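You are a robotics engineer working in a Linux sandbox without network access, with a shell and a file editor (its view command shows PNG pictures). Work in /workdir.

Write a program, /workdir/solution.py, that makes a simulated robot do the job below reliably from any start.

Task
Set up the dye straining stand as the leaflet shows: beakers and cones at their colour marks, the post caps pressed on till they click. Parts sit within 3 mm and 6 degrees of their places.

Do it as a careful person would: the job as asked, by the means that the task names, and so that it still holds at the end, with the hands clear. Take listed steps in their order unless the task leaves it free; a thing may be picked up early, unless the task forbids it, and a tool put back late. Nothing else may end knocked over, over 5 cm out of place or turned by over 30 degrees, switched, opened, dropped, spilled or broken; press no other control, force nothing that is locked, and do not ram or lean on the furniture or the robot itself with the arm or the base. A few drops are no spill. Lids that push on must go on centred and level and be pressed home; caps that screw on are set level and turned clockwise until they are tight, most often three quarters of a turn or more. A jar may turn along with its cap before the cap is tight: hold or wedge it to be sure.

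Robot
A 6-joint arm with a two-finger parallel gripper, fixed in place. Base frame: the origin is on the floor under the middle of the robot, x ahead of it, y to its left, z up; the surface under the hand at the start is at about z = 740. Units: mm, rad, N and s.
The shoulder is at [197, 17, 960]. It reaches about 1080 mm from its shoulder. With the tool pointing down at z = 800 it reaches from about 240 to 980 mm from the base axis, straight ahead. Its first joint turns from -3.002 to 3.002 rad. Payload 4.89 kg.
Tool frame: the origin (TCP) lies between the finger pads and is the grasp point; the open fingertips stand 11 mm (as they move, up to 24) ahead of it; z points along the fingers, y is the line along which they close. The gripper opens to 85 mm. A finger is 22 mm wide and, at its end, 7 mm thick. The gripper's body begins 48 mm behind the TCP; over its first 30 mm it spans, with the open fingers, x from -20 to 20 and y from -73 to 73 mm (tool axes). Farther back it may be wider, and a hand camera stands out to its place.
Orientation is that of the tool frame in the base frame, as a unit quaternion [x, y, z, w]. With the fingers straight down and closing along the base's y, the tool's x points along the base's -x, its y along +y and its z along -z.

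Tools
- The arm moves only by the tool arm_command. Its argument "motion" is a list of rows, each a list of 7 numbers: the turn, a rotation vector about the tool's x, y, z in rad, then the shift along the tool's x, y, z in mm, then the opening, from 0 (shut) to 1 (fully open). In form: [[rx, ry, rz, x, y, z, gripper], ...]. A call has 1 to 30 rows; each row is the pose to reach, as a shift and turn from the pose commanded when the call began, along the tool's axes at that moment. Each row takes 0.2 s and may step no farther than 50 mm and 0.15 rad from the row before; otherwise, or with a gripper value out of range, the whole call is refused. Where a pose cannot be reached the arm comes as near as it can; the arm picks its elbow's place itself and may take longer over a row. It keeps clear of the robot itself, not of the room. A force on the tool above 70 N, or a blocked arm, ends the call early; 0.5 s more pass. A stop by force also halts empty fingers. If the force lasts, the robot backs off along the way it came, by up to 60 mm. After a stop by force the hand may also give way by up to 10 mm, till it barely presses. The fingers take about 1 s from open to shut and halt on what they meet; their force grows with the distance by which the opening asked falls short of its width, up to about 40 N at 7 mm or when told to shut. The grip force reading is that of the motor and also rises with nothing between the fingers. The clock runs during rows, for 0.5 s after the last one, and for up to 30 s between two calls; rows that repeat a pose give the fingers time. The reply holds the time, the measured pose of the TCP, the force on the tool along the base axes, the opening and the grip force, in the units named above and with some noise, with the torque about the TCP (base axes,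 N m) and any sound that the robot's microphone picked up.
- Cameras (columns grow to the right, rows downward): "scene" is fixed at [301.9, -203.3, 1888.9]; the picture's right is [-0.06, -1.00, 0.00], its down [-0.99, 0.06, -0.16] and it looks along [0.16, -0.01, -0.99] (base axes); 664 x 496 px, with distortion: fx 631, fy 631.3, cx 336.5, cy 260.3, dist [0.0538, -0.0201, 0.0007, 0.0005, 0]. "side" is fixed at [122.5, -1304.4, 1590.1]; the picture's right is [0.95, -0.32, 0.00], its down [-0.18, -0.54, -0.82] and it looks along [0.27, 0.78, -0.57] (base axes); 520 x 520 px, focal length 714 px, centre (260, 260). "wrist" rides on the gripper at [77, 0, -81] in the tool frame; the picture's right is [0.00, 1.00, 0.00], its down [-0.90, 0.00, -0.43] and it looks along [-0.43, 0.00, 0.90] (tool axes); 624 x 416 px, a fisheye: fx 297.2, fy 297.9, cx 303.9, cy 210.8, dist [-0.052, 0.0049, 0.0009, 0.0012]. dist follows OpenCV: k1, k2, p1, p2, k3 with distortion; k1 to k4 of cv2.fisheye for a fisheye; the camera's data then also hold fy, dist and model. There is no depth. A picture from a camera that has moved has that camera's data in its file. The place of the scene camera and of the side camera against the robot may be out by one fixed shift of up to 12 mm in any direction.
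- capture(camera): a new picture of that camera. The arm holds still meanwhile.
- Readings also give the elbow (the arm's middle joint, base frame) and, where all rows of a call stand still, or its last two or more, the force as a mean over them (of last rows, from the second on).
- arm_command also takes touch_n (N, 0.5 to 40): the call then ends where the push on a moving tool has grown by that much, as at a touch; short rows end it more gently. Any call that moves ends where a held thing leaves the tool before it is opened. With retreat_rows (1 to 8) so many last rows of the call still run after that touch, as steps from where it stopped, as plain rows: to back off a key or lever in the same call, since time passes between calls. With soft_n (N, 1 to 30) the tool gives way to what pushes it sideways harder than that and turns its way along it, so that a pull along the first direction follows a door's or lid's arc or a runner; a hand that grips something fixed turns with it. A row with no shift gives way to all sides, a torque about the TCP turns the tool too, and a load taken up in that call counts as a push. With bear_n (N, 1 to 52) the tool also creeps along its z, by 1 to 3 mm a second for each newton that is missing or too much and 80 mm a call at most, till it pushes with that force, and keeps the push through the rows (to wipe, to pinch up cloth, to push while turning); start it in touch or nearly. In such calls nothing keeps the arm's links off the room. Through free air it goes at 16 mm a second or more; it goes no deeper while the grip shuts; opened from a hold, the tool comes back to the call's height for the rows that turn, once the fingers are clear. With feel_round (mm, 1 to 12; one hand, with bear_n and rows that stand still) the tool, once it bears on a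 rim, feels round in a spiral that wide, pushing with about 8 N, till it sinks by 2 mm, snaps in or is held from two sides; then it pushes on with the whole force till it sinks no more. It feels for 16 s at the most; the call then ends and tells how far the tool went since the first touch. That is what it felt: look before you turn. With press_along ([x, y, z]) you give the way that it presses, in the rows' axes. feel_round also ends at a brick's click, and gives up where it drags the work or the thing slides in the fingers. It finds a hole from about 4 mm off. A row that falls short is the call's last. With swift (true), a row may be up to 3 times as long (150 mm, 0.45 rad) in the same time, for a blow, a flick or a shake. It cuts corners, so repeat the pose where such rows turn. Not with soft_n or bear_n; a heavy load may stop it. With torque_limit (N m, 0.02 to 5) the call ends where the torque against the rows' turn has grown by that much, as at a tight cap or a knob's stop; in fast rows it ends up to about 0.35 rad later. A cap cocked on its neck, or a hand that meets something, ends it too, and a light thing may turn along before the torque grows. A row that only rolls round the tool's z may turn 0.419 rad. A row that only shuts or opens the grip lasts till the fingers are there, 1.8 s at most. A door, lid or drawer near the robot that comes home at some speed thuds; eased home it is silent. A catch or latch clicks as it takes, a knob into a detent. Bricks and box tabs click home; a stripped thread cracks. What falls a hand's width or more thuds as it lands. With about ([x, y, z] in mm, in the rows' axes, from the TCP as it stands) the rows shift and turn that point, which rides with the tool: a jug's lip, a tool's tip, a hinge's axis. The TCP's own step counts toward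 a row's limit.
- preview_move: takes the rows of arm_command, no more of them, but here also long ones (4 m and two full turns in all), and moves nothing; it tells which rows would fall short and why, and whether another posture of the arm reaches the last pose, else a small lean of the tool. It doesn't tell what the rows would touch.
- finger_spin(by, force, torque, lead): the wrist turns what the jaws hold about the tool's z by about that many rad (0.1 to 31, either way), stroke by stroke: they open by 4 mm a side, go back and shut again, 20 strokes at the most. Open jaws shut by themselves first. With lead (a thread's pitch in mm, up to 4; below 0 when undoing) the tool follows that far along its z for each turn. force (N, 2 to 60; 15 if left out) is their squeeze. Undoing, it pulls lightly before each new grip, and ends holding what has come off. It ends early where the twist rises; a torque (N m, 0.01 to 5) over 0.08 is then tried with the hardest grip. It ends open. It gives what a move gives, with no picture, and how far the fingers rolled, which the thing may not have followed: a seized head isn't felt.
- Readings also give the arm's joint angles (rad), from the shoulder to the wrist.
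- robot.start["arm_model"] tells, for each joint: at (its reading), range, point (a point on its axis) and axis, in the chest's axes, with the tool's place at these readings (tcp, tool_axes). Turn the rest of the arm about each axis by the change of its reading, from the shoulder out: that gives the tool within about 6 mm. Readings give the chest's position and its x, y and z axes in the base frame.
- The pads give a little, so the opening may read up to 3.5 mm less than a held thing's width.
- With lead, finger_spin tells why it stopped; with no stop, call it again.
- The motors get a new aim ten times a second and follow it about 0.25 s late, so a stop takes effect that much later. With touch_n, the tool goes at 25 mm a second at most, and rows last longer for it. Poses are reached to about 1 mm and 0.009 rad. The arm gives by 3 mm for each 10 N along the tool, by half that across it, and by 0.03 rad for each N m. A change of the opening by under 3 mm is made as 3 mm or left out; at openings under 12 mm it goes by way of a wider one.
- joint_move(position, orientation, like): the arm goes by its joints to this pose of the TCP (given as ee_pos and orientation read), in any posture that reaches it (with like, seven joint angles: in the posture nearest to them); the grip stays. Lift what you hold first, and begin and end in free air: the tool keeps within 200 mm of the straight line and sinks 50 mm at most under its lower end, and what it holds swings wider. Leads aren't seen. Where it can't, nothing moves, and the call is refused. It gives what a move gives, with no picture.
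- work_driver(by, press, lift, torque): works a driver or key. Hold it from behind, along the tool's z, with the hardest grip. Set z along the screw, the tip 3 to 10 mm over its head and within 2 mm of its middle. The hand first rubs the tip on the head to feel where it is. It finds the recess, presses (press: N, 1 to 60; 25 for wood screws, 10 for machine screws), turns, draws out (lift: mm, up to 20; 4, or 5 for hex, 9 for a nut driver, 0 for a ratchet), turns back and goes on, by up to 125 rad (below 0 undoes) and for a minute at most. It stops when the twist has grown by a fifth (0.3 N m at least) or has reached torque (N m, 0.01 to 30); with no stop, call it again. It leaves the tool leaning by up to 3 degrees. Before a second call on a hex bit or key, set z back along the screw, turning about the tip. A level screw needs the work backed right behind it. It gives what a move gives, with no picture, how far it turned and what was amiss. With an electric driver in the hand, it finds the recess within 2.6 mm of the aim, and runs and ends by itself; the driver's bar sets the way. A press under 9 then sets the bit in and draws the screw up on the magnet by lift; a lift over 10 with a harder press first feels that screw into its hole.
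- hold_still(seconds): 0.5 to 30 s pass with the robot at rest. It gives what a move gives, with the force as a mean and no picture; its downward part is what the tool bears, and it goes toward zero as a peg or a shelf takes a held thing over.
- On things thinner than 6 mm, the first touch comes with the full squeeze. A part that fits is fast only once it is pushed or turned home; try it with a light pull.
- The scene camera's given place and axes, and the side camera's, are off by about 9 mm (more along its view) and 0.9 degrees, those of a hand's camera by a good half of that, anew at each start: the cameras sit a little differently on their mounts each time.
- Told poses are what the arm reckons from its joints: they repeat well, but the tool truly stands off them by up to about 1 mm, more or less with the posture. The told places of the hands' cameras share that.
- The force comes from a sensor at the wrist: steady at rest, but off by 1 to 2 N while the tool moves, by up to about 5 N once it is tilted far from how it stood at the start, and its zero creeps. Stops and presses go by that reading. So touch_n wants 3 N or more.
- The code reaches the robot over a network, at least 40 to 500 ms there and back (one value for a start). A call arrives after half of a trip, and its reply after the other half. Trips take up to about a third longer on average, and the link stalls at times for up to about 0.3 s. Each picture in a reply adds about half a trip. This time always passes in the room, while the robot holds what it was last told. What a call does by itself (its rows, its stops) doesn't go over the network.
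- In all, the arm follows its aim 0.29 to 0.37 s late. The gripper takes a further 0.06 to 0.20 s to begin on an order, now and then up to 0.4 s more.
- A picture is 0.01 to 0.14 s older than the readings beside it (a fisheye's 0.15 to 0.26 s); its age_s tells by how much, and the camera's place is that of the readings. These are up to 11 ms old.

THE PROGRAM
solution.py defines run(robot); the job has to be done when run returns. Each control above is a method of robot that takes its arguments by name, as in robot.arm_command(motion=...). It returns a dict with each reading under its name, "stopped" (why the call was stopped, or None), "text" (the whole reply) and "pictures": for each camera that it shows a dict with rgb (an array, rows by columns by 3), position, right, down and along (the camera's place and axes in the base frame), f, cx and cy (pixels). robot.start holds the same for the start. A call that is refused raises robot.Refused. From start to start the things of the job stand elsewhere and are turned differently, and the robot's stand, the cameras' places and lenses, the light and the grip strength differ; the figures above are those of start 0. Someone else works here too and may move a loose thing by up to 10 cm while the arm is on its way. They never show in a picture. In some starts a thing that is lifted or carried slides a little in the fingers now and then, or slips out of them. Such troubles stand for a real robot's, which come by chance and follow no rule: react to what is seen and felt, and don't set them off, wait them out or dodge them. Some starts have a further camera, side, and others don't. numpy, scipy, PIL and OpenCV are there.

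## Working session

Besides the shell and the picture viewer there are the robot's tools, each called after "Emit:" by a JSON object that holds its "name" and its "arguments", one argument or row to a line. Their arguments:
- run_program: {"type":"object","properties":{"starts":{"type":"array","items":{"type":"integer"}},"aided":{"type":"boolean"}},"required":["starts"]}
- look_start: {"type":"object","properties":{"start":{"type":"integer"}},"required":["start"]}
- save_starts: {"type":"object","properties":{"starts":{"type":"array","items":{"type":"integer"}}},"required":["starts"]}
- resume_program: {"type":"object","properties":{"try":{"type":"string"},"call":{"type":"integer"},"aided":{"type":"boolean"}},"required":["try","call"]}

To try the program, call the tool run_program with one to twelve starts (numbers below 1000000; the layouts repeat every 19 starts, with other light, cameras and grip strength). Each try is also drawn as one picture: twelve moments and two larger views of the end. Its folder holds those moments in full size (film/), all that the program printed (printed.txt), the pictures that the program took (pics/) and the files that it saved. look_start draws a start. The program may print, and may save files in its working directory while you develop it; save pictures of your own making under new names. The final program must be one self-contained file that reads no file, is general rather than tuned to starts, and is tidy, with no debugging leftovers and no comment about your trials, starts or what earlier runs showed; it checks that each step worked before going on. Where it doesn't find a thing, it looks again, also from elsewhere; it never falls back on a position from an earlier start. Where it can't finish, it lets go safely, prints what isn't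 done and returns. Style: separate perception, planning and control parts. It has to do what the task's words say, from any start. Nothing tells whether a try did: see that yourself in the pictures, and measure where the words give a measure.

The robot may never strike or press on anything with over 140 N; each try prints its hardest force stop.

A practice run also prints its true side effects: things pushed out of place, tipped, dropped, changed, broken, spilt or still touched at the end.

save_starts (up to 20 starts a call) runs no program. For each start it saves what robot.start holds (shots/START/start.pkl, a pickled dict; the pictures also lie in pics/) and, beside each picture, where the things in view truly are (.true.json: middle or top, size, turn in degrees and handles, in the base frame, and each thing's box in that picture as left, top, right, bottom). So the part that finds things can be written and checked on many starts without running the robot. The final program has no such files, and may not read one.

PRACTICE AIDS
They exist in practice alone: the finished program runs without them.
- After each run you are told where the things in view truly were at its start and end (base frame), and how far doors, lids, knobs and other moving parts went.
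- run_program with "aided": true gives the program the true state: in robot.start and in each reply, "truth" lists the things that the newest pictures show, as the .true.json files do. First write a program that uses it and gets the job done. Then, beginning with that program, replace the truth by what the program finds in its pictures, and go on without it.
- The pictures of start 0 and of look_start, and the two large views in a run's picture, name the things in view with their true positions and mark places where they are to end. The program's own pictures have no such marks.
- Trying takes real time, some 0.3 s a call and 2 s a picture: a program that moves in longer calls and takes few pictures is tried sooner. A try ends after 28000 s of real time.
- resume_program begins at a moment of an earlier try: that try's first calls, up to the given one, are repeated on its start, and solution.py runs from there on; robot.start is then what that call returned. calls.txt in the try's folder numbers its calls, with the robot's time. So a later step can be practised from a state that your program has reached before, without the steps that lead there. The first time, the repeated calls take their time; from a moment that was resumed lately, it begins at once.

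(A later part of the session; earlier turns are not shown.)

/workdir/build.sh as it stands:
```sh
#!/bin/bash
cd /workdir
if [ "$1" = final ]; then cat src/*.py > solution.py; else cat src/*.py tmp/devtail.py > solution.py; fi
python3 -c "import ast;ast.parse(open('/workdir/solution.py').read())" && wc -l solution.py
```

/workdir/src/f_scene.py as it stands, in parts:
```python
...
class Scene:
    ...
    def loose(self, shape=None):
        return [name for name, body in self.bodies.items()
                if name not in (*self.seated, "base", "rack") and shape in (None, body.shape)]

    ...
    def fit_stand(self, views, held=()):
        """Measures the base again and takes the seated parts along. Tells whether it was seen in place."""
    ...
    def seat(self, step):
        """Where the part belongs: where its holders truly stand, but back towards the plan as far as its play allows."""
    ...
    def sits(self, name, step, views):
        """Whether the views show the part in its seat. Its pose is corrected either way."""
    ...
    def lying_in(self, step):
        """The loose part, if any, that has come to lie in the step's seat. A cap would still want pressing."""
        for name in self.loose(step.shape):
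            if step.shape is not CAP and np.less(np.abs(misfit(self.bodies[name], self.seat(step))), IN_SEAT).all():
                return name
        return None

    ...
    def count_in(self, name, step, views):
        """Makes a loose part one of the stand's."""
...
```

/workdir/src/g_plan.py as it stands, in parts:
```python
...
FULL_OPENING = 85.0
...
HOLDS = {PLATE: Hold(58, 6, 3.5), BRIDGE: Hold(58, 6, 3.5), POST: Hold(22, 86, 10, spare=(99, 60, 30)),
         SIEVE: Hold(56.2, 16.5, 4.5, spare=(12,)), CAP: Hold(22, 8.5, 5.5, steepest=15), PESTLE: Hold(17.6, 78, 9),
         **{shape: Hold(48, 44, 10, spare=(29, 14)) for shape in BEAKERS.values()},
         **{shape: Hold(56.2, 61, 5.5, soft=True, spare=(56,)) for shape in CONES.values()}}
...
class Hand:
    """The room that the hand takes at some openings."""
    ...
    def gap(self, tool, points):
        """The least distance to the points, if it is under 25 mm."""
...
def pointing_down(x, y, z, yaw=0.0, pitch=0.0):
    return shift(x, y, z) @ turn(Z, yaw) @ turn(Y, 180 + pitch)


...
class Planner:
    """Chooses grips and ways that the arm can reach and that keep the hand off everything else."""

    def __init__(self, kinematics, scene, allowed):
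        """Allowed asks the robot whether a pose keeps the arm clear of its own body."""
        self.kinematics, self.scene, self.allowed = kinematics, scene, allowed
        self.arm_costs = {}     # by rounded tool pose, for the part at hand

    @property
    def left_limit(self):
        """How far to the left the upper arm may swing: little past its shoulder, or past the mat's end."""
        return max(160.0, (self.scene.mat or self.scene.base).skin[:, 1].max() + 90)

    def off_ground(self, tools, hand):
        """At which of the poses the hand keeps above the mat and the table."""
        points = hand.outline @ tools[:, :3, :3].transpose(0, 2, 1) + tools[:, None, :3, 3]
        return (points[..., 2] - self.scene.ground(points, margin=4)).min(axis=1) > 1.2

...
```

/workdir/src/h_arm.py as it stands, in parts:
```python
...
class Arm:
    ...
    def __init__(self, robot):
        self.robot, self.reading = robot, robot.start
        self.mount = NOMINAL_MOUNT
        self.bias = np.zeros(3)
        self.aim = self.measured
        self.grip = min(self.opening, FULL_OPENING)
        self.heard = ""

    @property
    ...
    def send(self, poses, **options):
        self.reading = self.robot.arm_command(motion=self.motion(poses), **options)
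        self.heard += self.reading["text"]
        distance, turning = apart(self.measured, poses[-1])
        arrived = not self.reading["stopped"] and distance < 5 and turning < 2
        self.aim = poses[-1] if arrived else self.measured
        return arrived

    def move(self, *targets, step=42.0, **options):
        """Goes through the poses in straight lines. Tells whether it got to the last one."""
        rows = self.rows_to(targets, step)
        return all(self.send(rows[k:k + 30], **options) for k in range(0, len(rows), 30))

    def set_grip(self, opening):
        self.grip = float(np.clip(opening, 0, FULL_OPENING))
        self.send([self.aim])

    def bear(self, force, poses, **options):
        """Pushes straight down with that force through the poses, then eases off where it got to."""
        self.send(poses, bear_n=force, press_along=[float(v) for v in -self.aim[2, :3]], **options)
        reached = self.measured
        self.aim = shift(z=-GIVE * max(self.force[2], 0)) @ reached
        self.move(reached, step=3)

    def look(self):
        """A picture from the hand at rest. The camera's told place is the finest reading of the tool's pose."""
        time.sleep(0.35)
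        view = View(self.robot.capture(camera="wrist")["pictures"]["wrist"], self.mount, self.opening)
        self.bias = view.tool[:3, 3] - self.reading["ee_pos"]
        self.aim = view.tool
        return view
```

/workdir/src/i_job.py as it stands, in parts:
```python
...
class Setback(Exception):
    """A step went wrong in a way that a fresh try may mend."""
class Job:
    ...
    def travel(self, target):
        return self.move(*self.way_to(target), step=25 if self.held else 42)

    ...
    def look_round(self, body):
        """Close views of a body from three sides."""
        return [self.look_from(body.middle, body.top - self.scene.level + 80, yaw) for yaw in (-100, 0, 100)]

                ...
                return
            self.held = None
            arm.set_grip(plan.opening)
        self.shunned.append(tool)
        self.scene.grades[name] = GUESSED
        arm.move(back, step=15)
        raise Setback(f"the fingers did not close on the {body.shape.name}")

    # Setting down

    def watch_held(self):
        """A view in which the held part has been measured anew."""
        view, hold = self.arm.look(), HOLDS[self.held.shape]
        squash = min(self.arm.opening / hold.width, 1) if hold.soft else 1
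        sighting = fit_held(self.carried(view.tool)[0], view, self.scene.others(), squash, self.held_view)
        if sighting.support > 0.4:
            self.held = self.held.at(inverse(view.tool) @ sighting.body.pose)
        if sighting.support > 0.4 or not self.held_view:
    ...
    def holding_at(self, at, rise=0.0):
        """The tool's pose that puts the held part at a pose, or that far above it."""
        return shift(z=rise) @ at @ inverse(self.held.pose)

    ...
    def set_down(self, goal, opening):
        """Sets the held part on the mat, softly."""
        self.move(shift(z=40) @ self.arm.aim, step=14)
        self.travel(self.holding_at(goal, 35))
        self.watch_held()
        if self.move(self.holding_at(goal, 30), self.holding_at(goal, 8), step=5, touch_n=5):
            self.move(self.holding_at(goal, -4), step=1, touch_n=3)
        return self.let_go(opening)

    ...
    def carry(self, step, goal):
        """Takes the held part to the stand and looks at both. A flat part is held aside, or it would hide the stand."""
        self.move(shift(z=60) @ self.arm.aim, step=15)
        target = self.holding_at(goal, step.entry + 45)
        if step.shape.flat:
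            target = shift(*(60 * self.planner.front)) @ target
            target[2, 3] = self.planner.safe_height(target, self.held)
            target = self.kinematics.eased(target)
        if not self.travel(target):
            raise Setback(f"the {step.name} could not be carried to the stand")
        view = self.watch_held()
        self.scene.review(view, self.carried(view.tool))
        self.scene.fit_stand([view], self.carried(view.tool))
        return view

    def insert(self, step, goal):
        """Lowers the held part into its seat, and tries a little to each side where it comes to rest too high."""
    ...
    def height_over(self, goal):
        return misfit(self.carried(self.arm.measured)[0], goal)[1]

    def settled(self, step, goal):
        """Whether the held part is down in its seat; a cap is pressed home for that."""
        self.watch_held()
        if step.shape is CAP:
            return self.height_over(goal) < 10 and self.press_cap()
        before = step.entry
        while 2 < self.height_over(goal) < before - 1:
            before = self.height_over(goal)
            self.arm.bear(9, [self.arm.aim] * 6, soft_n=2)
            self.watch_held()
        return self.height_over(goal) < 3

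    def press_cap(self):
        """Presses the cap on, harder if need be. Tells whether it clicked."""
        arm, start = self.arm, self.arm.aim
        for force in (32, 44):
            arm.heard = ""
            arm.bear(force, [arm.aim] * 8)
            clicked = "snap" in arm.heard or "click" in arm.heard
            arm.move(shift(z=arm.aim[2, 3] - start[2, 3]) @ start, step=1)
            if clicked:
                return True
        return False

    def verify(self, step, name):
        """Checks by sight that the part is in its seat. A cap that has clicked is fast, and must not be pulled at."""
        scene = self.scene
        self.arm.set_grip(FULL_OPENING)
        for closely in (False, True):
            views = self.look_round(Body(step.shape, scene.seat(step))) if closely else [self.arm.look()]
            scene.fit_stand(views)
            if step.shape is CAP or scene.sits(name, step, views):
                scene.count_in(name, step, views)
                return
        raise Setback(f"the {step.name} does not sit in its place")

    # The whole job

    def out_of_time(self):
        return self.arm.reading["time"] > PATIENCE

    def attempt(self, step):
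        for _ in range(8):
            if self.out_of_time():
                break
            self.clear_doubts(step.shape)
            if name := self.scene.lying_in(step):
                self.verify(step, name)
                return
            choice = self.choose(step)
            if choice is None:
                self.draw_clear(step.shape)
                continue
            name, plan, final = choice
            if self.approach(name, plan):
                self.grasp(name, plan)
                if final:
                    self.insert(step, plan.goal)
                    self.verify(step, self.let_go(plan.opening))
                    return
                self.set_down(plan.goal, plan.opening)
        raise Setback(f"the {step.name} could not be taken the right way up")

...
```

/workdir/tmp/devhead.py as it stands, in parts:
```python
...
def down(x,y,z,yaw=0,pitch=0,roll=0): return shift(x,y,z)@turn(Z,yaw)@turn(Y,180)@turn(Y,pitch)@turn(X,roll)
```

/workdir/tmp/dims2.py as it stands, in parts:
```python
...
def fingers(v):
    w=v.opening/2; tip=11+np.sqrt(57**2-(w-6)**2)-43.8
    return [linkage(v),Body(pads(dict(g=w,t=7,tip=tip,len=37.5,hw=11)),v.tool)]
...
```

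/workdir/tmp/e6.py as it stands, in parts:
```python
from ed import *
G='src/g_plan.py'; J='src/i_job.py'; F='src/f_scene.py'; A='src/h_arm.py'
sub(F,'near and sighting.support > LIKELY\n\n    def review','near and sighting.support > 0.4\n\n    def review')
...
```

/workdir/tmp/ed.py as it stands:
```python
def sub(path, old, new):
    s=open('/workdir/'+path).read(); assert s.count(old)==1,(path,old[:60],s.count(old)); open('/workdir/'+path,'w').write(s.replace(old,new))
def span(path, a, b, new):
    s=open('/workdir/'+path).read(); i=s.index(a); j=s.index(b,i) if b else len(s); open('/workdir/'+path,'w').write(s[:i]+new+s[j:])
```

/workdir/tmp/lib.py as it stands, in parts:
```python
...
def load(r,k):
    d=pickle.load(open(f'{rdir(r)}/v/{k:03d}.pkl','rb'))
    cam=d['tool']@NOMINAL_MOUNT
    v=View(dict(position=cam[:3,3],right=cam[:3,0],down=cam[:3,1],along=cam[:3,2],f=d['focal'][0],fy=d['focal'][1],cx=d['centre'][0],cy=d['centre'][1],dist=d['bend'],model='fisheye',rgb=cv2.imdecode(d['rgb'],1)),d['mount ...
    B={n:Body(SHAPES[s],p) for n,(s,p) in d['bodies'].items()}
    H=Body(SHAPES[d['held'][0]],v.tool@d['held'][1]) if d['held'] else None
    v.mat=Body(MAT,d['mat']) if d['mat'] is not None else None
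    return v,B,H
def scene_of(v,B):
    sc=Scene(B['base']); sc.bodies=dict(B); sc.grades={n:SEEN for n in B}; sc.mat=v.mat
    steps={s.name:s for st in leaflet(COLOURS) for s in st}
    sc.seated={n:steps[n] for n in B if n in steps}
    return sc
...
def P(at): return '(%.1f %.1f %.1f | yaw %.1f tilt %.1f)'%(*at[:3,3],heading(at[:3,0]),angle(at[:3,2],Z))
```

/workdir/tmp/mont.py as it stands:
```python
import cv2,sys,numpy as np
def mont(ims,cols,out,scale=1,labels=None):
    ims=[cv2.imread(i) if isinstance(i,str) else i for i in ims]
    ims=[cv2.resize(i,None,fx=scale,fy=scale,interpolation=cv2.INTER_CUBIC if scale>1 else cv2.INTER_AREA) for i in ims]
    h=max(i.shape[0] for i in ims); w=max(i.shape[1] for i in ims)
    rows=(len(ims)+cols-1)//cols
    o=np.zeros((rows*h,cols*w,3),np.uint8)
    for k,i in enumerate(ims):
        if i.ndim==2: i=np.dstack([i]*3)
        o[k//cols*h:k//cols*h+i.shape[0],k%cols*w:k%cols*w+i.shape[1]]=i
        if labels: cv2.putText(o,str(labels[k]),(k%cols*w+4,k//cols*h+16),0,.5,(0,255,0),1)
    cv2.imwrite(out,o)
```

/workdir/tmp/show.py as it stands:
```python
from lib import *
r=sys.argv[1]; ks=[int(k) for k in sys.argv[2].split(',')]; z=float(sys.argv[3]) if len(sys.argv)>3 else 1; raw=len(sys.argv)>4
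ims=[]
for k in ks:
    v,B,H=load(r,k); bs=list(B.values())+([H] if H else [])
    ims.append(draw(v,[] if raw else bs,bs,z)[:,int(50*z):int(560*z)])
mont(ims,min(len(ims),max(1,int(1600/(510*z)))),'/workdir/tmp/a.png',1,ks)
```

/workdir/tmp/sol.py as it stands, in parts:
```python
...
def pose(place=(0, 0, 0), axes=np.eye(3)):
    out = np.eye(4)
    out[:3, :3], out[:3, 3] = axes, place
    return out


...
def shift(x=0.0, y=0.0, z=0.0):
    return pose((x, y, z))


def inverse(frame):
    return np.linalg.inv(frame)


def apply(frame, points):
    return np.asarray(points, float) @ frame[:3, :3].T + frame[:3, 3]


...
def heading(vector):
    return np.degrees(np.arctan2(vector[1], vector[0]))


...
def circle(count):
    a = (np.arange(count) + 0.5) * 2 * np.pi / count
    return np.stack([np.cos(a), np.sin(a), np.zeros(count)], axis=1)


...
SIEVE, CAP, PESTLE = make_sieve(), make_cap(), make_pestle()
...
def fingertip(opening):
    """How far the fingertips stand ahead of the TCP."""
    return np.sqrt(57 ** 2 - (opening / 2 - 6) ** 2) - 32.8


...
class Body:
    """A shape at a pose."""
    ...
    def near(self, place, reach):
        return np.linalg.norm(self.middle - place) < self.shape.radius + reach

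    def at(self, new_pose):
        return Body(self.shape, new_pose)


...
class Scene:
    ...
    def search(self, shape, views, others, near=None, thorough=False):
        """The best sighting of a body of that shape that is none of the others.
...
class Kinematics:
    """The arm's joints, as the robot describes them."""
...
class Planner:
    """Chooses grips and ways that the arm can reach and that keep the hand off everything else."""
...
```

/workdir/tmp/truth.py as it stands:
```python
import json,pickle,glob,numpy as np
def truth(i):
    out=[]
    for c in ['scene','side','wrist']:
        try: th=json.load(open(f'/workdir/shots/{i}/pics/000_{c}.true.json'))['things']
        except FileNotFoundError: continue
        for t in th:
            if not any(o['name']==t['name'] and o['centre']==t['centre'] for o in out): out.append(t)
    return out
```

View /workdir/tmp/a.png

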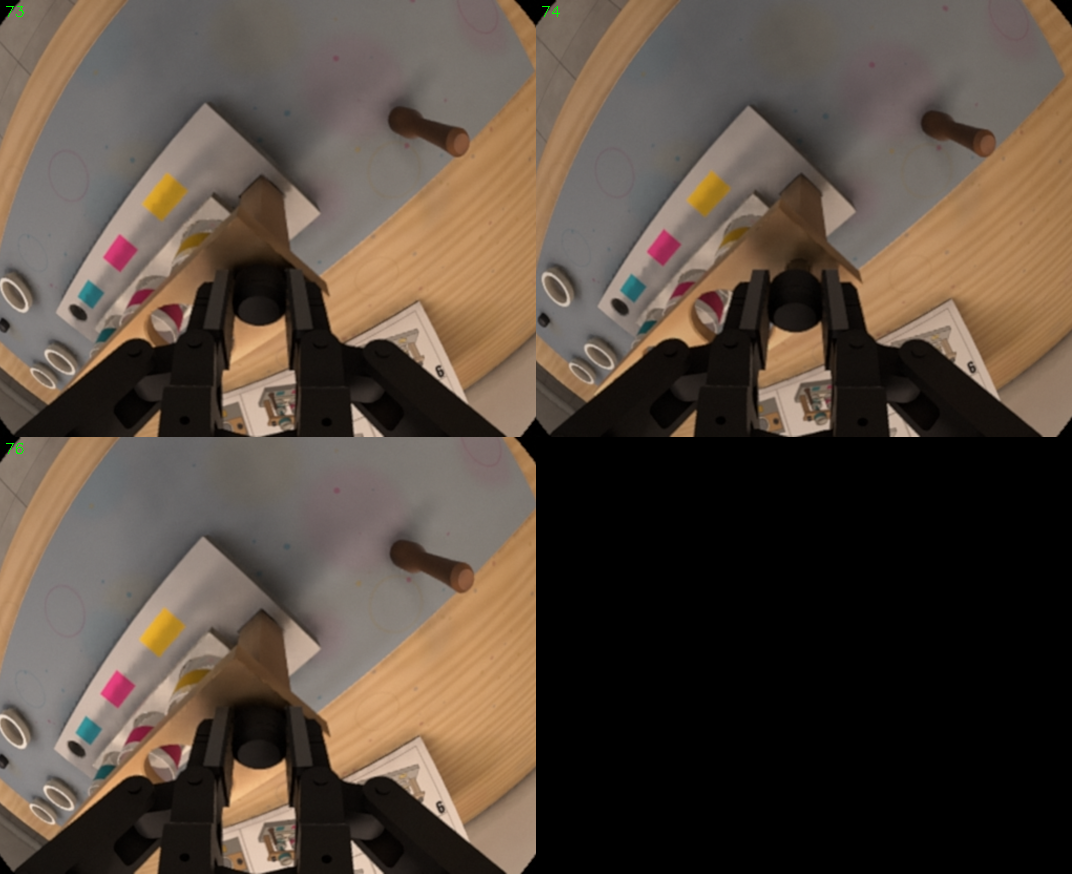

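```bash
cd /workdir && grep -A12 -E "bear_n': 32" runs/018_start39/dev.txt runs/018_start42/dev.txt | grep -E "bear|TRUE|misfit" | cut -c1-200 | head -20; grep -B6 -A3 -E "bear_n': 32" runs/018_start60/dev.txt | cut -c1-200; sed -n 441,475p runs/018_start56/dev.txt | cut -c1-200
```

```text
runs/018_start39/dev.txt:   send 8 {'bear_n': 32} ok short [-1.   0.   4.5] F [-2.2  2.2 32.3] op 21.9 heard: snap
runs/018_start39/dev.txt-    TRUE mesh sieve in tool [-15.36 112.85  16.31] err [  16.   -113.04    1.4 ] tilt 0 est 0.0
runs/018_start39/dev.txt:   send 8 {'bear_n': 32} ok short [0.3 0.5 4. ] F [-1.9  0.4 32.3] op 21.6 heard: snap
runs/018_start39/dev.txt-    misfit [455.41 -71.35   0.25]
runs/018_start42/dev.txt:   send 8 {'bear_n': 32} ok short [-0.7  0.2  4.5] F [-1.5  1.7 30.7] op 21.6 heard: snap
runs/018_start42/dev.txt-    TRUE mesh sieve in tool [-24.07  82.36  15.34] err [ 23.38 -82.47   2.45] tilt 0 est 0.2
runs/018_start42/dev.txt:   send 8 {'bear_n': 32} ok short [-0.6  0.6  4.1] F [-1.4  1.9 30.8] op 21.6 heard: snap
runs/018_start42/dev.txt-    misfit [455.92 -70.9    0.08]
   send 2 {'touch_n': 5} ok short [ 0.32 -0.18 -0.12] F [-0.3  0.1  0.2] op 21.7 
   send 12 {'touch_n': 5} NOT short [ 0.22  0.42 -4.62] F [-0.3  1.   0.3] op 21.7 stopped in row 12: TOUCH
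   look 63 t=459 aim-view [-0.39  0.07  0.19] 0.18
    held sup 0.70 n 69 d [0.07 0.05 0.  ] rot [-0.03 -0.    0.  ] 
    TRUE post cap in tool [ 0.65 -1.24 18.36] err [-1.23  1.12 -0.52] tilt 0 est 0.3
    misfit [0.44 1.42 0.5 ]
   send 8 {'bear_n': 32} ok short [-0.8  1.   4.7] F [-2.6  2.9 31.8] op 21.7 heard: snap
   look 64 t=472 aim-view [ 1.37 -1.45  1.49] 0.19
    stand True [0.07 0.13 0.04] 0.02
    seated first cap [ 0.15 -0.38  0.01] rel [0.38 0.15 0.01]
--
   send 2 {'touch_n': 5} ok short [-0.19 -0.25 -0.49] F [-0.7  0.8 -0.4] op 21.7 
   send 12 {'touch_n': 5} NOT short [ -0.19   0.05 -11.09] F [-1.1  0.4 -0.4] op 21.7 stopped in row 7: TOUCH
   look 69 t=503 aim-view [-0.31 -0.19  0.19] 0.11
    held sup 0.58 n 69 d [ 0.42 -0.02  0.  ] rot [-0.02  0.   -0.  ] 
    TRUE square post in tool [-0.3  -1.28 91.5 ] err [ -0.41   1.1  -73.18] tilt 0 est 0.1
    misfit [0.71 7.9  0.07]
   send 8 {'bear_n': 32} NOT short [ 0.2  1.3 12.2] F [-1.5  1.2 32.9] op 21.7 heard: snap
   look 70 t=516 aim-view [-0.35 -1.23  2.31] 0.32
    stand True [ 0.08  0.31 -0.02] 0.00
    seated second cap [ 0.01 -0.42  0.01] rel [ 0.07 -0.08  0.  ]
SETBACK the first cap would not go into its place
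   look 92 t=706 aim-view [ 2.34 -0.58  1.03] 0.87
    STEADINESS 0.17
    held sup 0.57 n 71 d [-5.57 -0.3   8.26] rot [ 0.25 10.73 -0.02] 
    TRUE post cap in tool [ 4.59 -0.38 10.38] err [-12.41   0.08  13.58] tilt 46 est 11.2
   send 7 {'touch_n': 5} ok short [0.1  0.13 0.39] F [0.1 0.9 1. ] op 21.3 
   send 13 {'touch_n': 3} ok short [-0.2  -0.27 -0.31] F [0.  1.1 0.8] op 21.3 
   look 93 t=722 aim-view [ 0.07 -0.01 -0.62] 0.29
   look 94 t=726 aim-view [0.17 0.1  1.31] 0.14
    stand True [ 0.15 -0.14  0.05] 0.01
  inspect [('well plate', np.float64(0.97), 204), ('first post', np.float64(0.61), 100), ('second post', np.float64(0.67), 100), ('yellow beaker', np.float64(0.75), 103), ('pink beaker', np.float64(0.
STEP first cap t=726 real=1978 call=350
   look 95 t=731 aim-view [-0.21 -0.32  0.02] 0.11
  locate loose cap 0 True (418.3 -465.4 759.6 | yaw 121.2 tilt 90.0) moved [-10.79  17.56   5.4 ] sup 0.91
   look 96 t=737 aim-view [-0.3   0.46  0.33] 0.28
   look 97 t=743 aim-view [-0.35  0.2  -0.13] 0.13
   look 98 t=749 aim-view [ 0.65 -0.46 -0.4 ] 0.23
  study loose cap 0 True (418.4 -465.2 759.8 | yaw -148.7 tilt 90.0) moved [0.03 0.08 0.22] sup 0.81 TRUE post cap err [-0.23  0.45 -0.21] tilt 90
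  plan loose cap 1 final (445.3 -519.5 748.8 | yaw -60.0 tilt 0.0) lean 0/0 yaw -60/-0 open 36
   look 99 t=758 aim-view [0.49 0.7  0.28] 0.29
  stayed True sup 0.73
   send 12 {'touch_n': 4} ok short [-0.81 -0.7  -0.22] F [0.2 1.3 1. ] op 35.6 
   look 100 t=767 aim-view [-0.74 -0.77  0.03] 0.18
    held sup 0.55 n 68 d [-1.22 -0.02  0.  ] rot [-0.04  0.   -0.  ] FRESH
    TRUE post cap in tool [68.57  2.6  15.8 ] err [-69.79  -2.62   2.4 ] tilt 90 est 0.2
  grasped op 22.1 of 22 gf 17.6
   look 101 t=780 aim-view [ 1.2  -0.21  0.77] 0.30
    held sup 0.62 n 70 d [-0.22  0.05 -0.  ] rot [ 0.05  0.   -0.  ] 
    TRUE square post in tool [ -2.26  -0.09 138.54] err [   0.81    0.12 -120.33] tilt 0 est 0.3
    stand True [ 0.01  0.25 -0.12] 0.04
   send 9 {'touch_n': 6} ok short [-0.03 -0.36 -0.14] F [0.3 1.  0.8] op 22.1 
   look 102 t=784 aim-view [-0.33 -0.1  -0.26] 0.21
    held sup 0.58 n 70 d [0.2  0.07 0.  ] rot [0.03 0.   0.  ] 
    TRUE square post in tool [ -1.15  -0.9  101.45] err [ -0.09   1.   -83.25] tilt 0 est 0.3
    stand True [ 0.05 -0.07 -0.08] 0.02
```

```bash
cd /workdir && sed -n 503,545p runs/018_start60/dev.txt | grep -v "stand True\|seated " | cut -c1-220; cd tmp && python3 show.py 018_start60 111,114,115,116,117,118,119,120,121 1 raw
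```

```text
STEP sieve for the pink cone t=829 real=1818 call=491
   look 114 t=834 aim-view [ 1.93 -0.33 -0.16] 0.28
  locate loose sieve 2 True (462.6 -698.8 748.7 | yaw 0.0 tilt 0.0) moved [54.18 72.24 -0.02] sup 0.92
   look 115 t=839 aim-view [-0.1   0.26 -0.12] 0.19
   look 116 t=845 aim-view [ 0.09 -0.54 -0.23] 0.28
   look 117 t=850 aim-view [-0.39  0.05 -0.31] 0.43
  study loose sieve 2 True (463.0 -698.8 748.7 | yaw -0.9 tilt 0.0) moved [ 0.31 -0.04  0.01] sup 0.91 TRUE mesh sieve err [0.96 0.19 0.22] tilt 0
    misfit [ 409.97 -136.96    0.11]
    misfit [ 309.13 -136.65    0.1 ]
  plan loose sieve 2 final (463.0 -698.8 748.7 | yaw -0.0 tilt 0.0) lean 24/24 yaw 0/-60 open 70
   look 118 t=877 aim-view [0.67 0.24 0.36] 0.18
  stayed True sup 0.92
   send 13 {'touch_n': 4} ok short [-0.74 -0.26 -0.64] F [-1.4 -0.5  0.3] op 70.3 
   look 119 t=886 aim-view [-0.39 -0.2  -0.55] 0.25
    held sup 0.81 n 107 d [ 0.15 -0.2   0.  ] rot [ 0.06  0.   -0.02] FRESH
    TRUE mesh sieve in tool [-1.93 -0.39 23.89] err [-1.48  0.19  0.12] tilt 0 est 0.2
  grasped op 55.9 of 56.2 gf 24.0
   look 120 t=897 aim-view [-0.38 -0.24  0.81] 0.38
    held sup 0.90 n 107 d [0.03 0.01 0.  ] rot [ 0.04  0.   -0.02] 
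    TRUE mesh sieve in tool [-2.27 -0.96 23.46] err [-1.11  0.76  0.55] tilt 1 est 0.5
   send 9 {'touch_n': 6} ok short [ 0.07  0.62 -0.1 ] F [-0.2  0.3 -0.5] op 55.9 
   look 121 t=901 aim-view [-0.26  0.12  0.14] 0.47
    held sup 0.89 n 107 d [0.   0.01 0.  ] rot [-0.02  0.    0.01] 
    TRUE mesh sieve in tool [-2.09 -0.89 24.23] err [-1.3   0.71 -0.22] tilt 0 est 0.4
   send 2 {'touch_n': 6} ok short [-0.18  0.2   0.01] F [-0.6  0.   0.2] op 55.9 
   send 2 {'touch_n': 5} ok short [-0.18 -0.2   0.21] F [-1.2  0.1  0. ] op 55.9 
   send 11 {'touch_n': 5} NOT short [-0.18 -0.2  -2.79] F [-0.6  0.4  0.8] op 55.9 stopped in row 11: TOUCH
   look 122 t=908 aim-view [ 0.09  0.   -0.32] 0.20
    held sup 0.89 n 107 d [ 0.06 -0.04  0.  ] rot [ 0.03 -0.   -0.01] 
    TRUE mesh sieve in tool [-2.85 -0.98 23.61] err [-0.47  0.75  0.4 ] tilt 0 est 0.1
    misfit [0.22 0.08 0.18]
    misfit [0.22 0.08 0.18]
   look 123 t=914 aim-view [-0.31  0.    0.67] 0.02
    misfit [ 0.3  -0.13  0.3 ]
STEP sieve for the teal cone t=914 real=1970 call=524
    misfit [ 341.   -136.73    0.1 ]
  plan loose sieve 1 final (314.4 -777.3 748.7 | yaw -75.0 tilt 0.0) lean 0/0 yaw -75/-60 open 70
```

View /workdir/tmp/a.png

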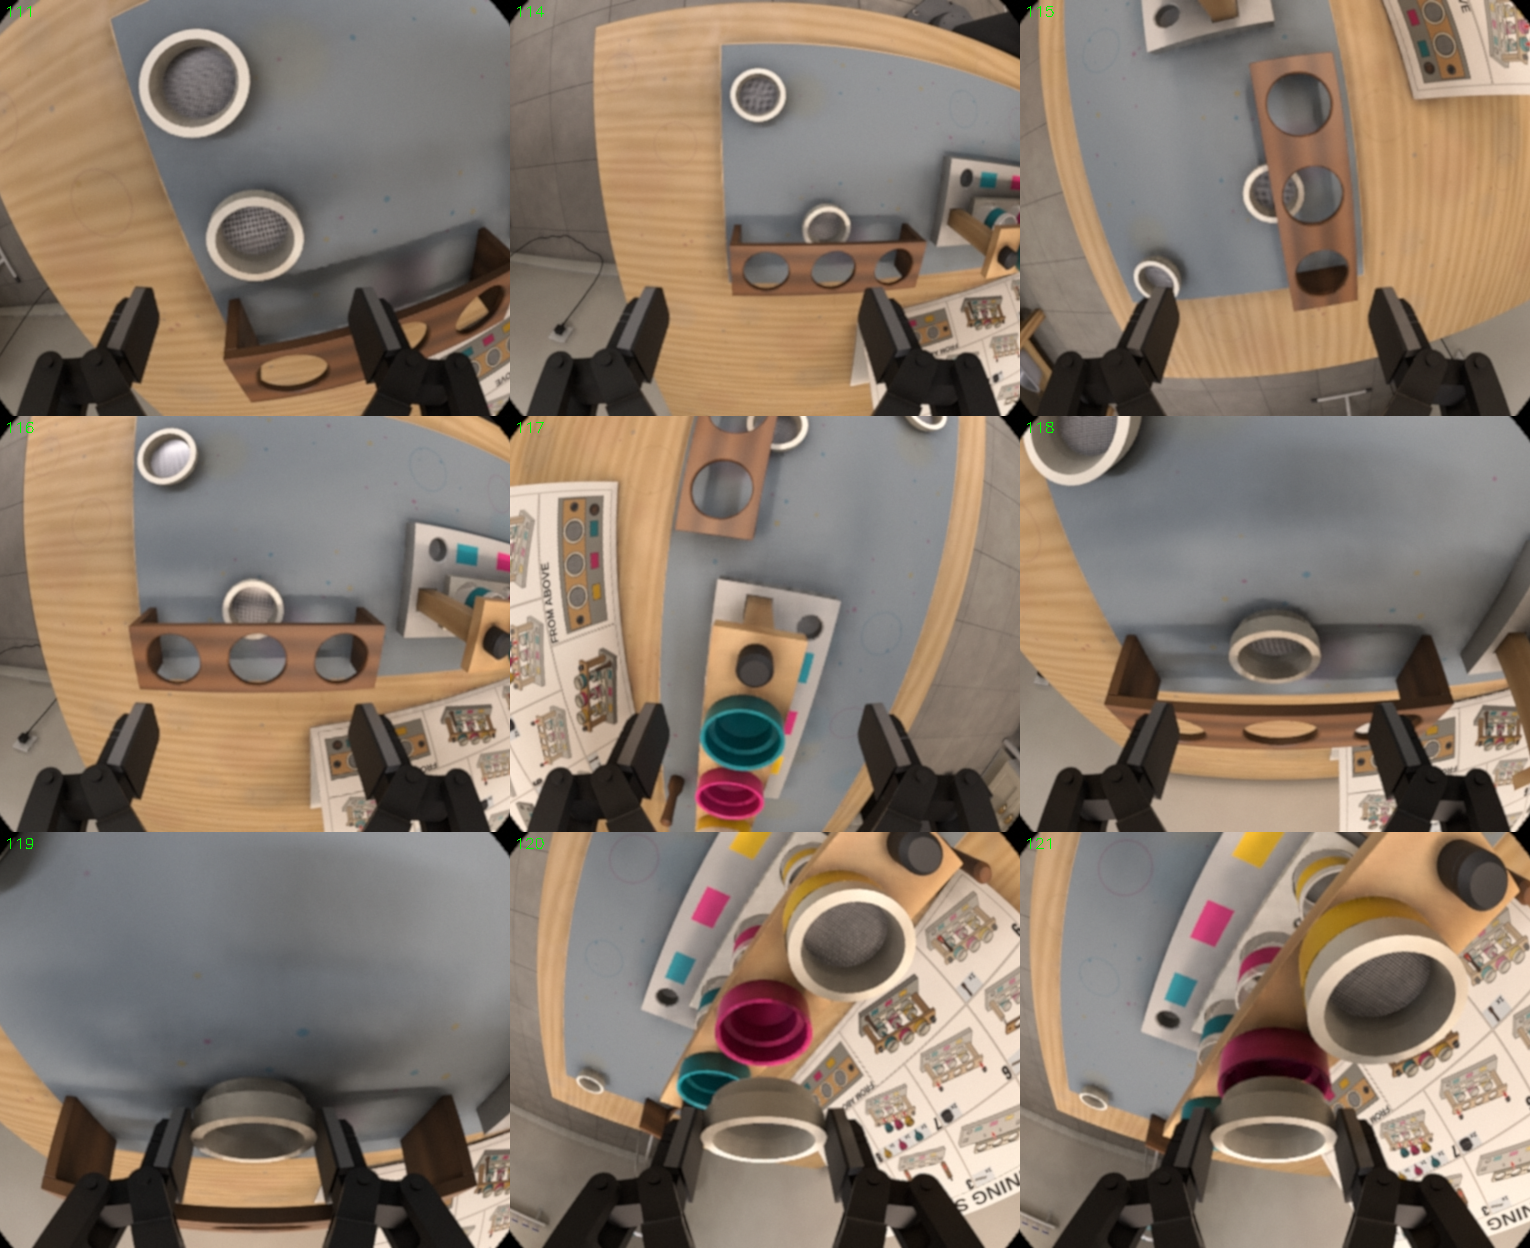

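```bash
cd /workdir && cat tmp/ed.py && cat > tmp/e1.py <<'EOF'
import sys; sys.path.insert(0,'/workdir/tmp')
from ed import *
sub('src/g_plan.py','''    @property
    def front(self):''','''    def way_out(self, tool, held):
        """Poses that lift a part in the fingers. One that lies under something is first drawn aside."""
        others = [other for other in self.scene.others() if other.near(tool[:3, 3], 190 + held.shape.radius)]
        points = np.concatenate([other.skin for other in others] + [np.zeros((1, 3))])
        hand = Hand(HOLDS[held.shape].width)

        def room(aside):
            offsets = np.vstack([np.linspace(0.2 * aside, aside, 5) + 4 * Z, aside + np.outer(range(8, 61, 4), Z)])
            tools = [pose(offset) @ tool for offset in offsets]
            return min(min(self.scene.gap(held.at(at @ held.pose), others), hand.gap(at, points)) for at in tools)

        if room(0 * Z) > -1.2:
            return [shift(z=60) @ tool]
        asides = [0 * Z] + [distance * way for distance in (12, 25, 40, 60, 80) for way in circle(16)]
        aside = max(asides, key=lambda aside: min(room(aside), 4) - 0.03 * np.linalg.norm(aside))
        return [pose(offset) @ tool for offset in (4 * Z, aside + 4 * Z, aside + 60 * Z)]

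    @property
    def front(self):''')
sub('src/i_job.py','''        self.move(shift(z=40) @ self.arm.aim, step=14)
        self.travel(self.holding_at(goal, 35))''','''        self.lift()
        self.travel(self.holding_at(goal, 35))''')
sub('src/i_job.py','''        self.move(shift(z=60) @ self.arm.aim, step=15)
        target = self.holding_at(goal, step.entry + 45)''','''        self.lift()
        target = self.holding_at(goal, step.entry + 45)''')
sub('src/i_job.py','''    # Setting down
''','''    def lift(self):
        self.move(*self.planner.way_out(self.arm.aim, self.held), step=14)

    # Setting down
''')
span('src/i_job.py','    def settled(self, step, goal):','    # The whole job','''    def settled(self, step, goal):
        """Whether the held part is down in its seat. One that sticks on the way is eased down."""
        self.watch_held()
        before = step.entry
        while 2 < self.height_over(goal) < before - 1:
            before = self.height_over(goal)
            self.arm.bear(9, [self.arm.aim] * 6, soft_n=2)
            self.watch_held()
        return self.height_over(goal) < 3

    def press_cap(self, step):
        """Presses a cap on with the shut fingertips, harder if need be, till it clicks."""
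        arm = self.arm
        crown = apply(self.scene.seat(step), CAP.height * Z)
        tool = pointing_down(*crown + fingertip(0) * Z, heading(-arm.aim[:3, 0]))
        above = shift(z=25) @ tool
        arm.set_grip(0)
        self.travel(above)
        for force in (34, 42, 50):
            if not arm.clicked and not arm.move(shift(z=-4) @ tool, step=3, touch_n=4):
                arm.bear(force, [arm.aim] * 8)
            arm.move(above, step=6)
        if not arm.clicked:
            raise Setback(f"the {step.name} did not click")

    def verify(self, step, name):
        """Checks that the part is in its seat: a cap by its click, any other by sight."""
        scene = self.scene
        if step.shape is CAP:
            self.press_cap(step)
        self.arm.set_grip(FULL_OPENING)
        for closely in (False, True):
            views = self.look_round(Body(step.shape, scene.seat(step))) if closely else [self.arm.look()]
            scene.fit_stand(views)
            if step.shape is CAP or scene.sits(name, step, views):
                scene.count_in(name, step, views)
                return
        raise Setback(f"the {step.name} does not sit in its place")

''')
sub('src/i_job.py','''    def attempt(self, step):
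        for _ in range(8):''','''    def attempt(self, step):
        self.arm.clicked = False
        for _ in range(8):''')
sub('src/h_arm.py','''        self.heard = ""
''','''        self.clicked = False    # whether a click has been heard since this was last cleared
''')
sub('src/h_arm.py','''        self.heard += self.reading["text"]
''','''        self.clicked |= any(sound in self.reading["text"] for sound in ("snap", "click"))
''')
sub('src/f_scene.py','''        """The loose part, if any, that has come to lie in the step's seat. A cap would still want pressing."""
        for name in self.loose(step.shape):
            if step.shape is not CAP and np.less(''','''        """The loose part, if any, that has come to lie in the step's seat."""
        for name in self.loose(step.shape):
            if np.less(''')
EOF
python3 tmp/e1.py && sed -n '/def settled/,/# The whole job/p' src/i_job.py | tail -8; grep -rhoE "heard: [a-z ,]+" runs/0*/dev.txt | sed 's/ stopped.*//' | sort | uniq -c
```

```text
def sub(path, old, new):
    s=open('/workdir/'+path).read(); assert s.count(old)==1,(path,old[:60],s.count(old)); open('/workdir/'+path,'w').write(s.replace(old,new))
def span(path, a, b, new):
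    s=open('/workdir/'+path).read(); i=s.index(a); j=s.index(b,i) if b else len(s); open('/workdir/'+path,'w').write(s[:i]+new+s[j:])
            views = self.look_round(Body(step.shape, scene.seat(step))) if closely else [self.arm.look()]
            scene.fit_stand(views)
            if step.shape is CAP or scene.sits(name, step, views):
                scene.count_in(name, step, views)
                return
        raise Setback(f"the {step.name} does not sit in its place")

    # The whole job
      1 heard: pop
     96 heard: snap
     16 heard: thud
```

```bash
cd /workdir && grep -h -E "^  locate .* True" runs/0*/dev.txt | python3 -c "
import sys,re,collections
c=collections.Counter()
for l in sys.stdin:
    m=re.search(r'locate loose (.*?) \d True.*tilt ([\d.]+)\) moved \[(.*?)\]',l)
    d=[float(x) for x in m.group(3).split()]
    if (d[0]**2+d[1]**2)**.5>15 and abs(d[2])<1: c[m.group(1)]+=1
print(c)"; grep -h "REVIEW" runs/0*/dev.txt | head -30; grep -c "snap" runs/018*/dev.txt
```

```text
Counter({'sieve': 15, 'cap': 5, 'pink beaker': 4, 'teal beaker': 2, 'bridge': 1, 'well plate': 1})
  REVIEW moved loose post 1 [ 0.55  0.69 -0.  ]
  REVIEW moved loose post 1 [0.87 0.37 0.  ]
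  REVIEW moved loose cap 0 [  59.97 -155.76  -30.48]
  REVIEW moved loose cap 1 [ 0.36 -2.5   2.29]
  REVIEW moved loose bridge 0 [  2.9   -0.16 -60.04]
  REVIEW moved loose pestle 0 [-79.57  26.15  -3.86]
  REVIEW moved loose pestle 0 [-19.2   -2.76   4.06]
  REVIEW moved loose pestle 0 [37.67 -2.49  2.92]
  REVIEW moved loose pestle 0 [ 51.99 -19.29  -3.63]
  REVIEW moved loose bridge 0 [27.24 77.84 -0.03]
  REVIEW moved loose sieve 0 [-21.74 -87.94  -0.02]
  REVIEW moved loose cap 0 [  18.17   41.42 -127.03]
  REVIEW moved loose cap 1 [ -1.04  -0.95 -12.77]
  REVIEW moved loose cap 1 [ 44.95  45.43 -15.91]
  REVIEW moved loose cap 1 [19.89 20.07 14.19]
  REVIEW moved loose cap 1 [13.75  6.09 -6.52]
  REVIEW moved loose cap 0 [-6.26 -6.59 -3.51]
  REVIEW moved loose cap 0 [14.76 -1.24 -7.1 ]
  REVIEW moved loose well plate 0 [ 34.38 -75.67   0.09]
  REVIEW moved loose cap 0 [ 194.09   50.84 -139.32]
  REVIEW moved loose cap 0 [  4.76 -84.45 -16.4 ]
  REVIEW moved loose sieve 1 [ -8.19 -11.56  -0.04]
  REVIEW moved loose sieve 2 [ -0.8  -25.81  -0.  ]
  REVIEW moved loose cap 0 [ 204.07  -99.42 -147.1 ]
  REVIEW moved loose pestle 0 [ 28.56 173.98 -43.41]
  REVIEW moved loose cap 0 [ -19.66   65.59 -160.9 ]
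  REVIEW moved loose bridge 0 [  0.41   0.77 -52.45]
  REVIEW moved loose sieve 1 [ -11.31  -87.05 -179.13]
  REVIEW moved loose teal beaker 0 [ -0.46  -0.37 -54.92]
  REVIEW moved loose cap 0 [ -46.12   -4.69 -169.33]
runs/018_start38/dev.txt:2
runs/018_start39/dev.txt:2
runs/018_start42/dev.txt:2
runs/018_start44/dev.txt:2
runs/018_start45/dev.txt:2
runs/018_start49/dev.txt:2
runs/018_start51/dev.txt:2
runs/018_start53/dev.txt:2
runs/018_start54/dev.txt:2
runs/018_start55/dev.txt:2
runs/018_start56/dev.txt:0
runs/018_start60/dev.txt:2
```

```bash
cd /workdir && grep -rn "heard: pop" runs/0*/dev.txt | cut -c1-200; cat > tmp/t32.py <<'EOF'
from lib import *
import os,re
kin=Kinematics(pickle.load(open(glob.glob('/workdir/runs/018_start60/state*.pkl')[0],'rb'))['model'])
for r in sorted(glob.glob('/workdir/runs/01[68]_*')):
    L=open(r+'/dev.txt').read().split('\n'); k=None
    for l in L:
        if l.startswith('   look'): k=int(l.split()[1])
        if 'FRESH' in l:
            v,B,H=load(os.path.basename(r),k)
            if H is None: continue
            sc=scene_of(v,B); pl=Planner(kin,sc,None); t=time.time()
            w=pl.way_out(v.tool,H.at(inverse(v.tool)@H.pose))
            if len(w)>1: print(r[-11:],k,H.shape.name,P(H.pose),'aside',w[1][:3,3]-v.tool[:3,3],'%.1fs'%(time.time()-t),flush=True)
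EOF
cd tmp && timeout 560 python3 t32.py
```

```text
runs/011_start11/dev.txt:273:   send 1 {} ok short [-2.47  0.31  0.46] F [0.  3.3 4. ] op 22.1 heard: pop
018_start60 119 sieve (463.6 -698.6 749.1 | yaw -0.1 tilt 0.2) aside [-33.26  22.22   4.  ] 5.5s
```

```bash
cd /workdir && sed -n 255,290p runs/011_start11/dev.txt | cut -c1-220; ./build.sh; echo /workdir/runs/018_start56/state203.pkl > resume.txt
```

```text
  REVIEW moved loose sieve 0 [-21.74 -87.94  -0.02]
    stand True [   6.69 -148.66    0.11] 3.28
   send 10 {} ok short [-0.15  0.75 -2.49] F [-1.4  7.7  2.5] op 21.6 heard: thud
   look 60 t=373 aim-view [ 0.01  0.55 -1.56] 0.87
    held sup 0.87 n 65 d [ 1.13  0.07 -0.  ] rot [ 0.12 10.55 -0.06] 
    TRUE square post in tool [33.01 -1.67 75.85] err [-33.     1.7  -54.44] tilt 11 est 10.3
    stand True [ 0.01 -0.04  0.07] 0.03
    seated second post [0. 0. 0.] rel [-0.04 -0.44 -0.  ]
   look 61 t=374 aim-view [ 1.14  0.29 -0.3 ] 0.91
    held sup 0.77 n 43 d [ 1.06  0.17 -0.41] rot [ 0.09  8.44 -0.06] 
    TRUE square post in tool [42.04 -2.48 70.5 ] err [-40.97   2.68 -49.5 ] tilt 10 est 9.0
    stand True [0.01 0.01 0.02] 0.01
    seated second post [0. 0. 0.] rel [-0.04 -0.44 -0.  ]
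   look 62 t=376 aim-view [ 0.89 -0.15 -0.33] 0.33
    held sup 0.56 n 42 d [-0.02  0.05 -0.  ] rot [ 0.04  0.   -0.03] 
    TRUE square post in tool [49.61 -4.7  64.77] err [-48.56   4.95 -43.77] tilt 11 est 0.3
    stand True [-0.   -0.    0.02] 0.01
    seated second post [0. 0. 0.] rel [-0.04 -0.44 -0.  ]
   send 1 {} ok short [-2.47  0.31  0.46] F [0.  3.3 4. ] op 22.1 heard: pop
   send 13 {'touch_n': 5} NOT short [ -2.17   1.41 -21.74] F [0.  1.2 1.7] op 21.6 stopped in row 4: TOUCH
    misfit [ 2.93 18.95  1.15]
   look 63 t=381 aim-view [-0.15 -1.36 -0.46] 0.60
    held sup 0.65 n 39 d [ 1.24  0.05 -1.14] rot [ 0.02  2.58 -0.02] 
    TRUE square post in tool [49.71 -5.88 66.08] err [-47.42   6.18 -46.21] tilt 11 est 3.1
    stand True [-0.    0.01 -0.  ] 0.00
    seated second post [0. 0. 0.] rel [-0.04 -0.44 -0.  ]
   look 64 t=382 aim-view [ 0.05  0.32 -0.3 ] 0.34
    held sup 0.74 n 39 d [-0.14  0.03  0.  ] rot [ 0.02  0.   -0.01] 
    TRUE square post in tool [52.81 -4.31 62.62] err [-50.66   4.64 -42.76] tilt 12 est 0.3
    stand True [ 0.   -0.01  0.01] 0.00
    seated second post [0. 0. 0.] rel [-0.04 -0.44 -0.  ]
   send 13 {'touch_n': 5} NOT short [  0.66   0.16 -22.28] F [-0.3  0.6  2.1] op 21.6 stopped in row 4: TOUCH
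    misfit [ 0.61 19.44  0.83]
   look 65 t=387 aim-view [-0.96 -0.25 -0.42] 0.69
    held sup 0.73 n 39 d [-0.09 -0.02 -0.  ] rot [ 0.01  0.   -0.01] 
    TRUE square post in tool [52.71 -5.35 62.75] err [-50.65   5.66 -42.88] tilt 12 est 0.6
2366 solution.py
```

```bash
cd /workdir && awk '/STEP bridge/{f=1} /STEP first cap/{f=0} f' runs/018_start45/dev.txt | grep -E "STEP|plan|grasped|NOT|SETB|held sup|TRUE bridge|locate|study" | cut -c1-200
```

```text
STEP bridge t=337 real=744 call=148
  plan loose bridge 0 final (387.0 -285.1 748.3 | yaw -76.7 tilt 0.0) lean 0/0 yaw -77/-89 open 72
  locate loose bridge 0 True (387.7 -285.8 748.2 | yaw 103.3 tilt 0.0) moved [ 0.71 -0.73 -0.1 ] sup 0.97
    held sup 0.95 n 208 d [-0.33  0.51  0.01] rot [ 0.04 -0.01  0.02] FRESH
    TRUE bridge in tool [-0.61 -0.33 15.19] err [0.28 0.84 0.5 ] tilt 0 est 0.2
  grasped op 58.1 of 58 gf 22.2
   send 5 {} NOT short [ 0.4 -0.6  0.4] F [-0.4  0.3 -0.4] op 50.8 stopped in row 5: the held thing left the tool; the commanded pose is now the measured one
SETBACK the bridge slipped out of the fingers
STEP bridge t=363 real=796 call=161
  locate loose bridge 0 True (387.9 -283.9 748.2 | yaw -76.7 tilt 0.0) moved [-0.48  0.99  0.14] sup 0.96
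  study loose bridge 0 True (387.9 -284.1 748.3 | yaw -76.7 tilt 0.0) moved [ 0.08 -0.17  0.08] sup 0.96 TRUE bridge err [-0.05  0.88 -0.67] tilt 0
  plan loose bridge 0 final (387.9 -284.1 748.3 | yaw -76.7 tilt 0.0) lean 0/0 yaw -77/-89 open 72
    held sup 0.83 n 210 d [-0.91  0.45  0.01] rot [-0.02 -0.01 -0.05] FRESH
    TRUE bridge in tool [-1.45  0.19 15.54] err [0.54 0.25 0.47] tilt 0 est 0.3
  grasped op 58.1 of 58 gf 22.4
   send 5 {} NOT short [0.1 0.  0. ] F [ 0.1 -0.2 -0.1] op 47.6 stopped in row 5: the held thing left the tool; the commanded pose is now the measured one
SETBACK the bridge slipped out of the fingers
STEP bridge t=416 real=893 call=186
  locate loose bridge 0 True (388.2 -283.9 748.2 | yaw -76.7 tilt 0.0) moved [ 0.17  0.46 -0.29] sup 0.96
  study loose bridge 0 True (388.1 -283.8 748.3 | yaw -76.8 tilt 0.0) moved [-0.14  0.1   0.06] sup 0.95 TRUE bridge err [ 0.06  1.16 -0.7 ] tilt 0
  plan loose bridge 0 final (388.1 -283.8 748.3 | yaw -76.8 tilt 0.0) lean 0/0 yaw -77/-89 open 72
    held sup 0.96 n 208 d [-0.39  0.52  0.01] rot [-0.07 -0.01  0.09] FRESH
    TRUE bridge in tool [-1.02  0.02 14.73] err [0.63 0.51 0.8 ] tilt 0 est 0.2
  grasped op 58.1 of 58 gf 22.0
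   send 5 {} NOT short [ 0.2 -0.3 -0.3] F [-0.5  0.4  0.8] op 50.4 stopped in row 5: the held thing left the tool; the commanded pose is now the measured one
SETBACK the bridge slipped out of the fingers
STEP bridge t=468 real=972 call=211
  locate loose bridge 0 True (385.3 -284.3 748.3 | yaw -77.1 tilt 0.0) moved [-2.86 -0.3  -0.25] sup 0.97
  study loose bridge 0 True (385.2 -284.5 748.3 | yaw 102.9 tilt 0.0) moved [-0.09 -0.12  0.03] sup 0.96 TRUE bridge err [ 0.21  1.54 -0.72] tilt 0
  plan loose bridge 0 final (385.2 -284.5 748.3 | yaw -77.1 tilt 0.0) lean 0/0 yaw -77/-89 open 72
    held sup 0.89 n 208 d [-0.1   0.47  0.01] rot [ 0.04 -0.01  0.26] FRESH
    TRUE bridge in tool [-0.15 -0.07 15.26] err [0.05 0.54 0.26] tilt 0 est 0.2
  grasped op 58.1 of 58 gf 22.3
SETBACK the bridge slipped out of the fingers
STEP bridge t=521 real=1051 call=236
  locate loose bridge 0 True (389.4 -282.8 748.3 | yaw -76.9 tilt 0.0) moved [ 3.24  1.3  -0.58] sup 0.97
  study loose bridge 0 True (389.2 -282.8 748.3 | yaw -76.9 tilt 0.0) moved [-0.24 -0.01  0.07] sup 0.96 TRUE bridge err [ 0.2   1.17 -0.66] tilt 0
  plan loose bridge 0 final (389.2 -282.8 748.3 | yaw -76.9 tilt 0.0) lean 0/0 yaw -77/-89 open 72
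    held sup 0.92 n 207 d [-0.28  0.5   0.01] rot [ 0.02 -0.01  0.29] FRESH
    TRUE bridge in tool [-0.72 -0.54 14.89] err [0.44 1.04 0.43] tilt 0 est 0.1
  grasped op 58.1 of 58 gf 22.5
    held sup 0.87 n 207 d [-0.03  0.02  0.01] rot [ 0.08 -0.01 -0.04] 
    TRUE bridge in tool [-0.83 -0.5  14.59] err [0.52 1.02 0.75] tilt 0 est 0.4
    held sup 0.82 n 208 d [ 0.03 -0.04  0.01] rot [ 0.07 -0.01  0.03] 
    TRUE bridge in tool [-0.48  0.03 14.89] err [0.2  0.45 0.47] tilt 0 est 0.4
   send 20 {'touch_n': 5} NOT short [-0.71  0.09 -3.39] F [0.  0.2 1.1] op 58.1 stopped in row 20: TOUCH
    held sup 0.75 n 208 d [ 0.01 -0.04  0.01] rot [ 0.09 -0.01 -0.02] 
    TRUE bridge in tool [-1.05 -0.51 14.97] err [0.78 0.95 0.39] tilt 0 est 0.6
```

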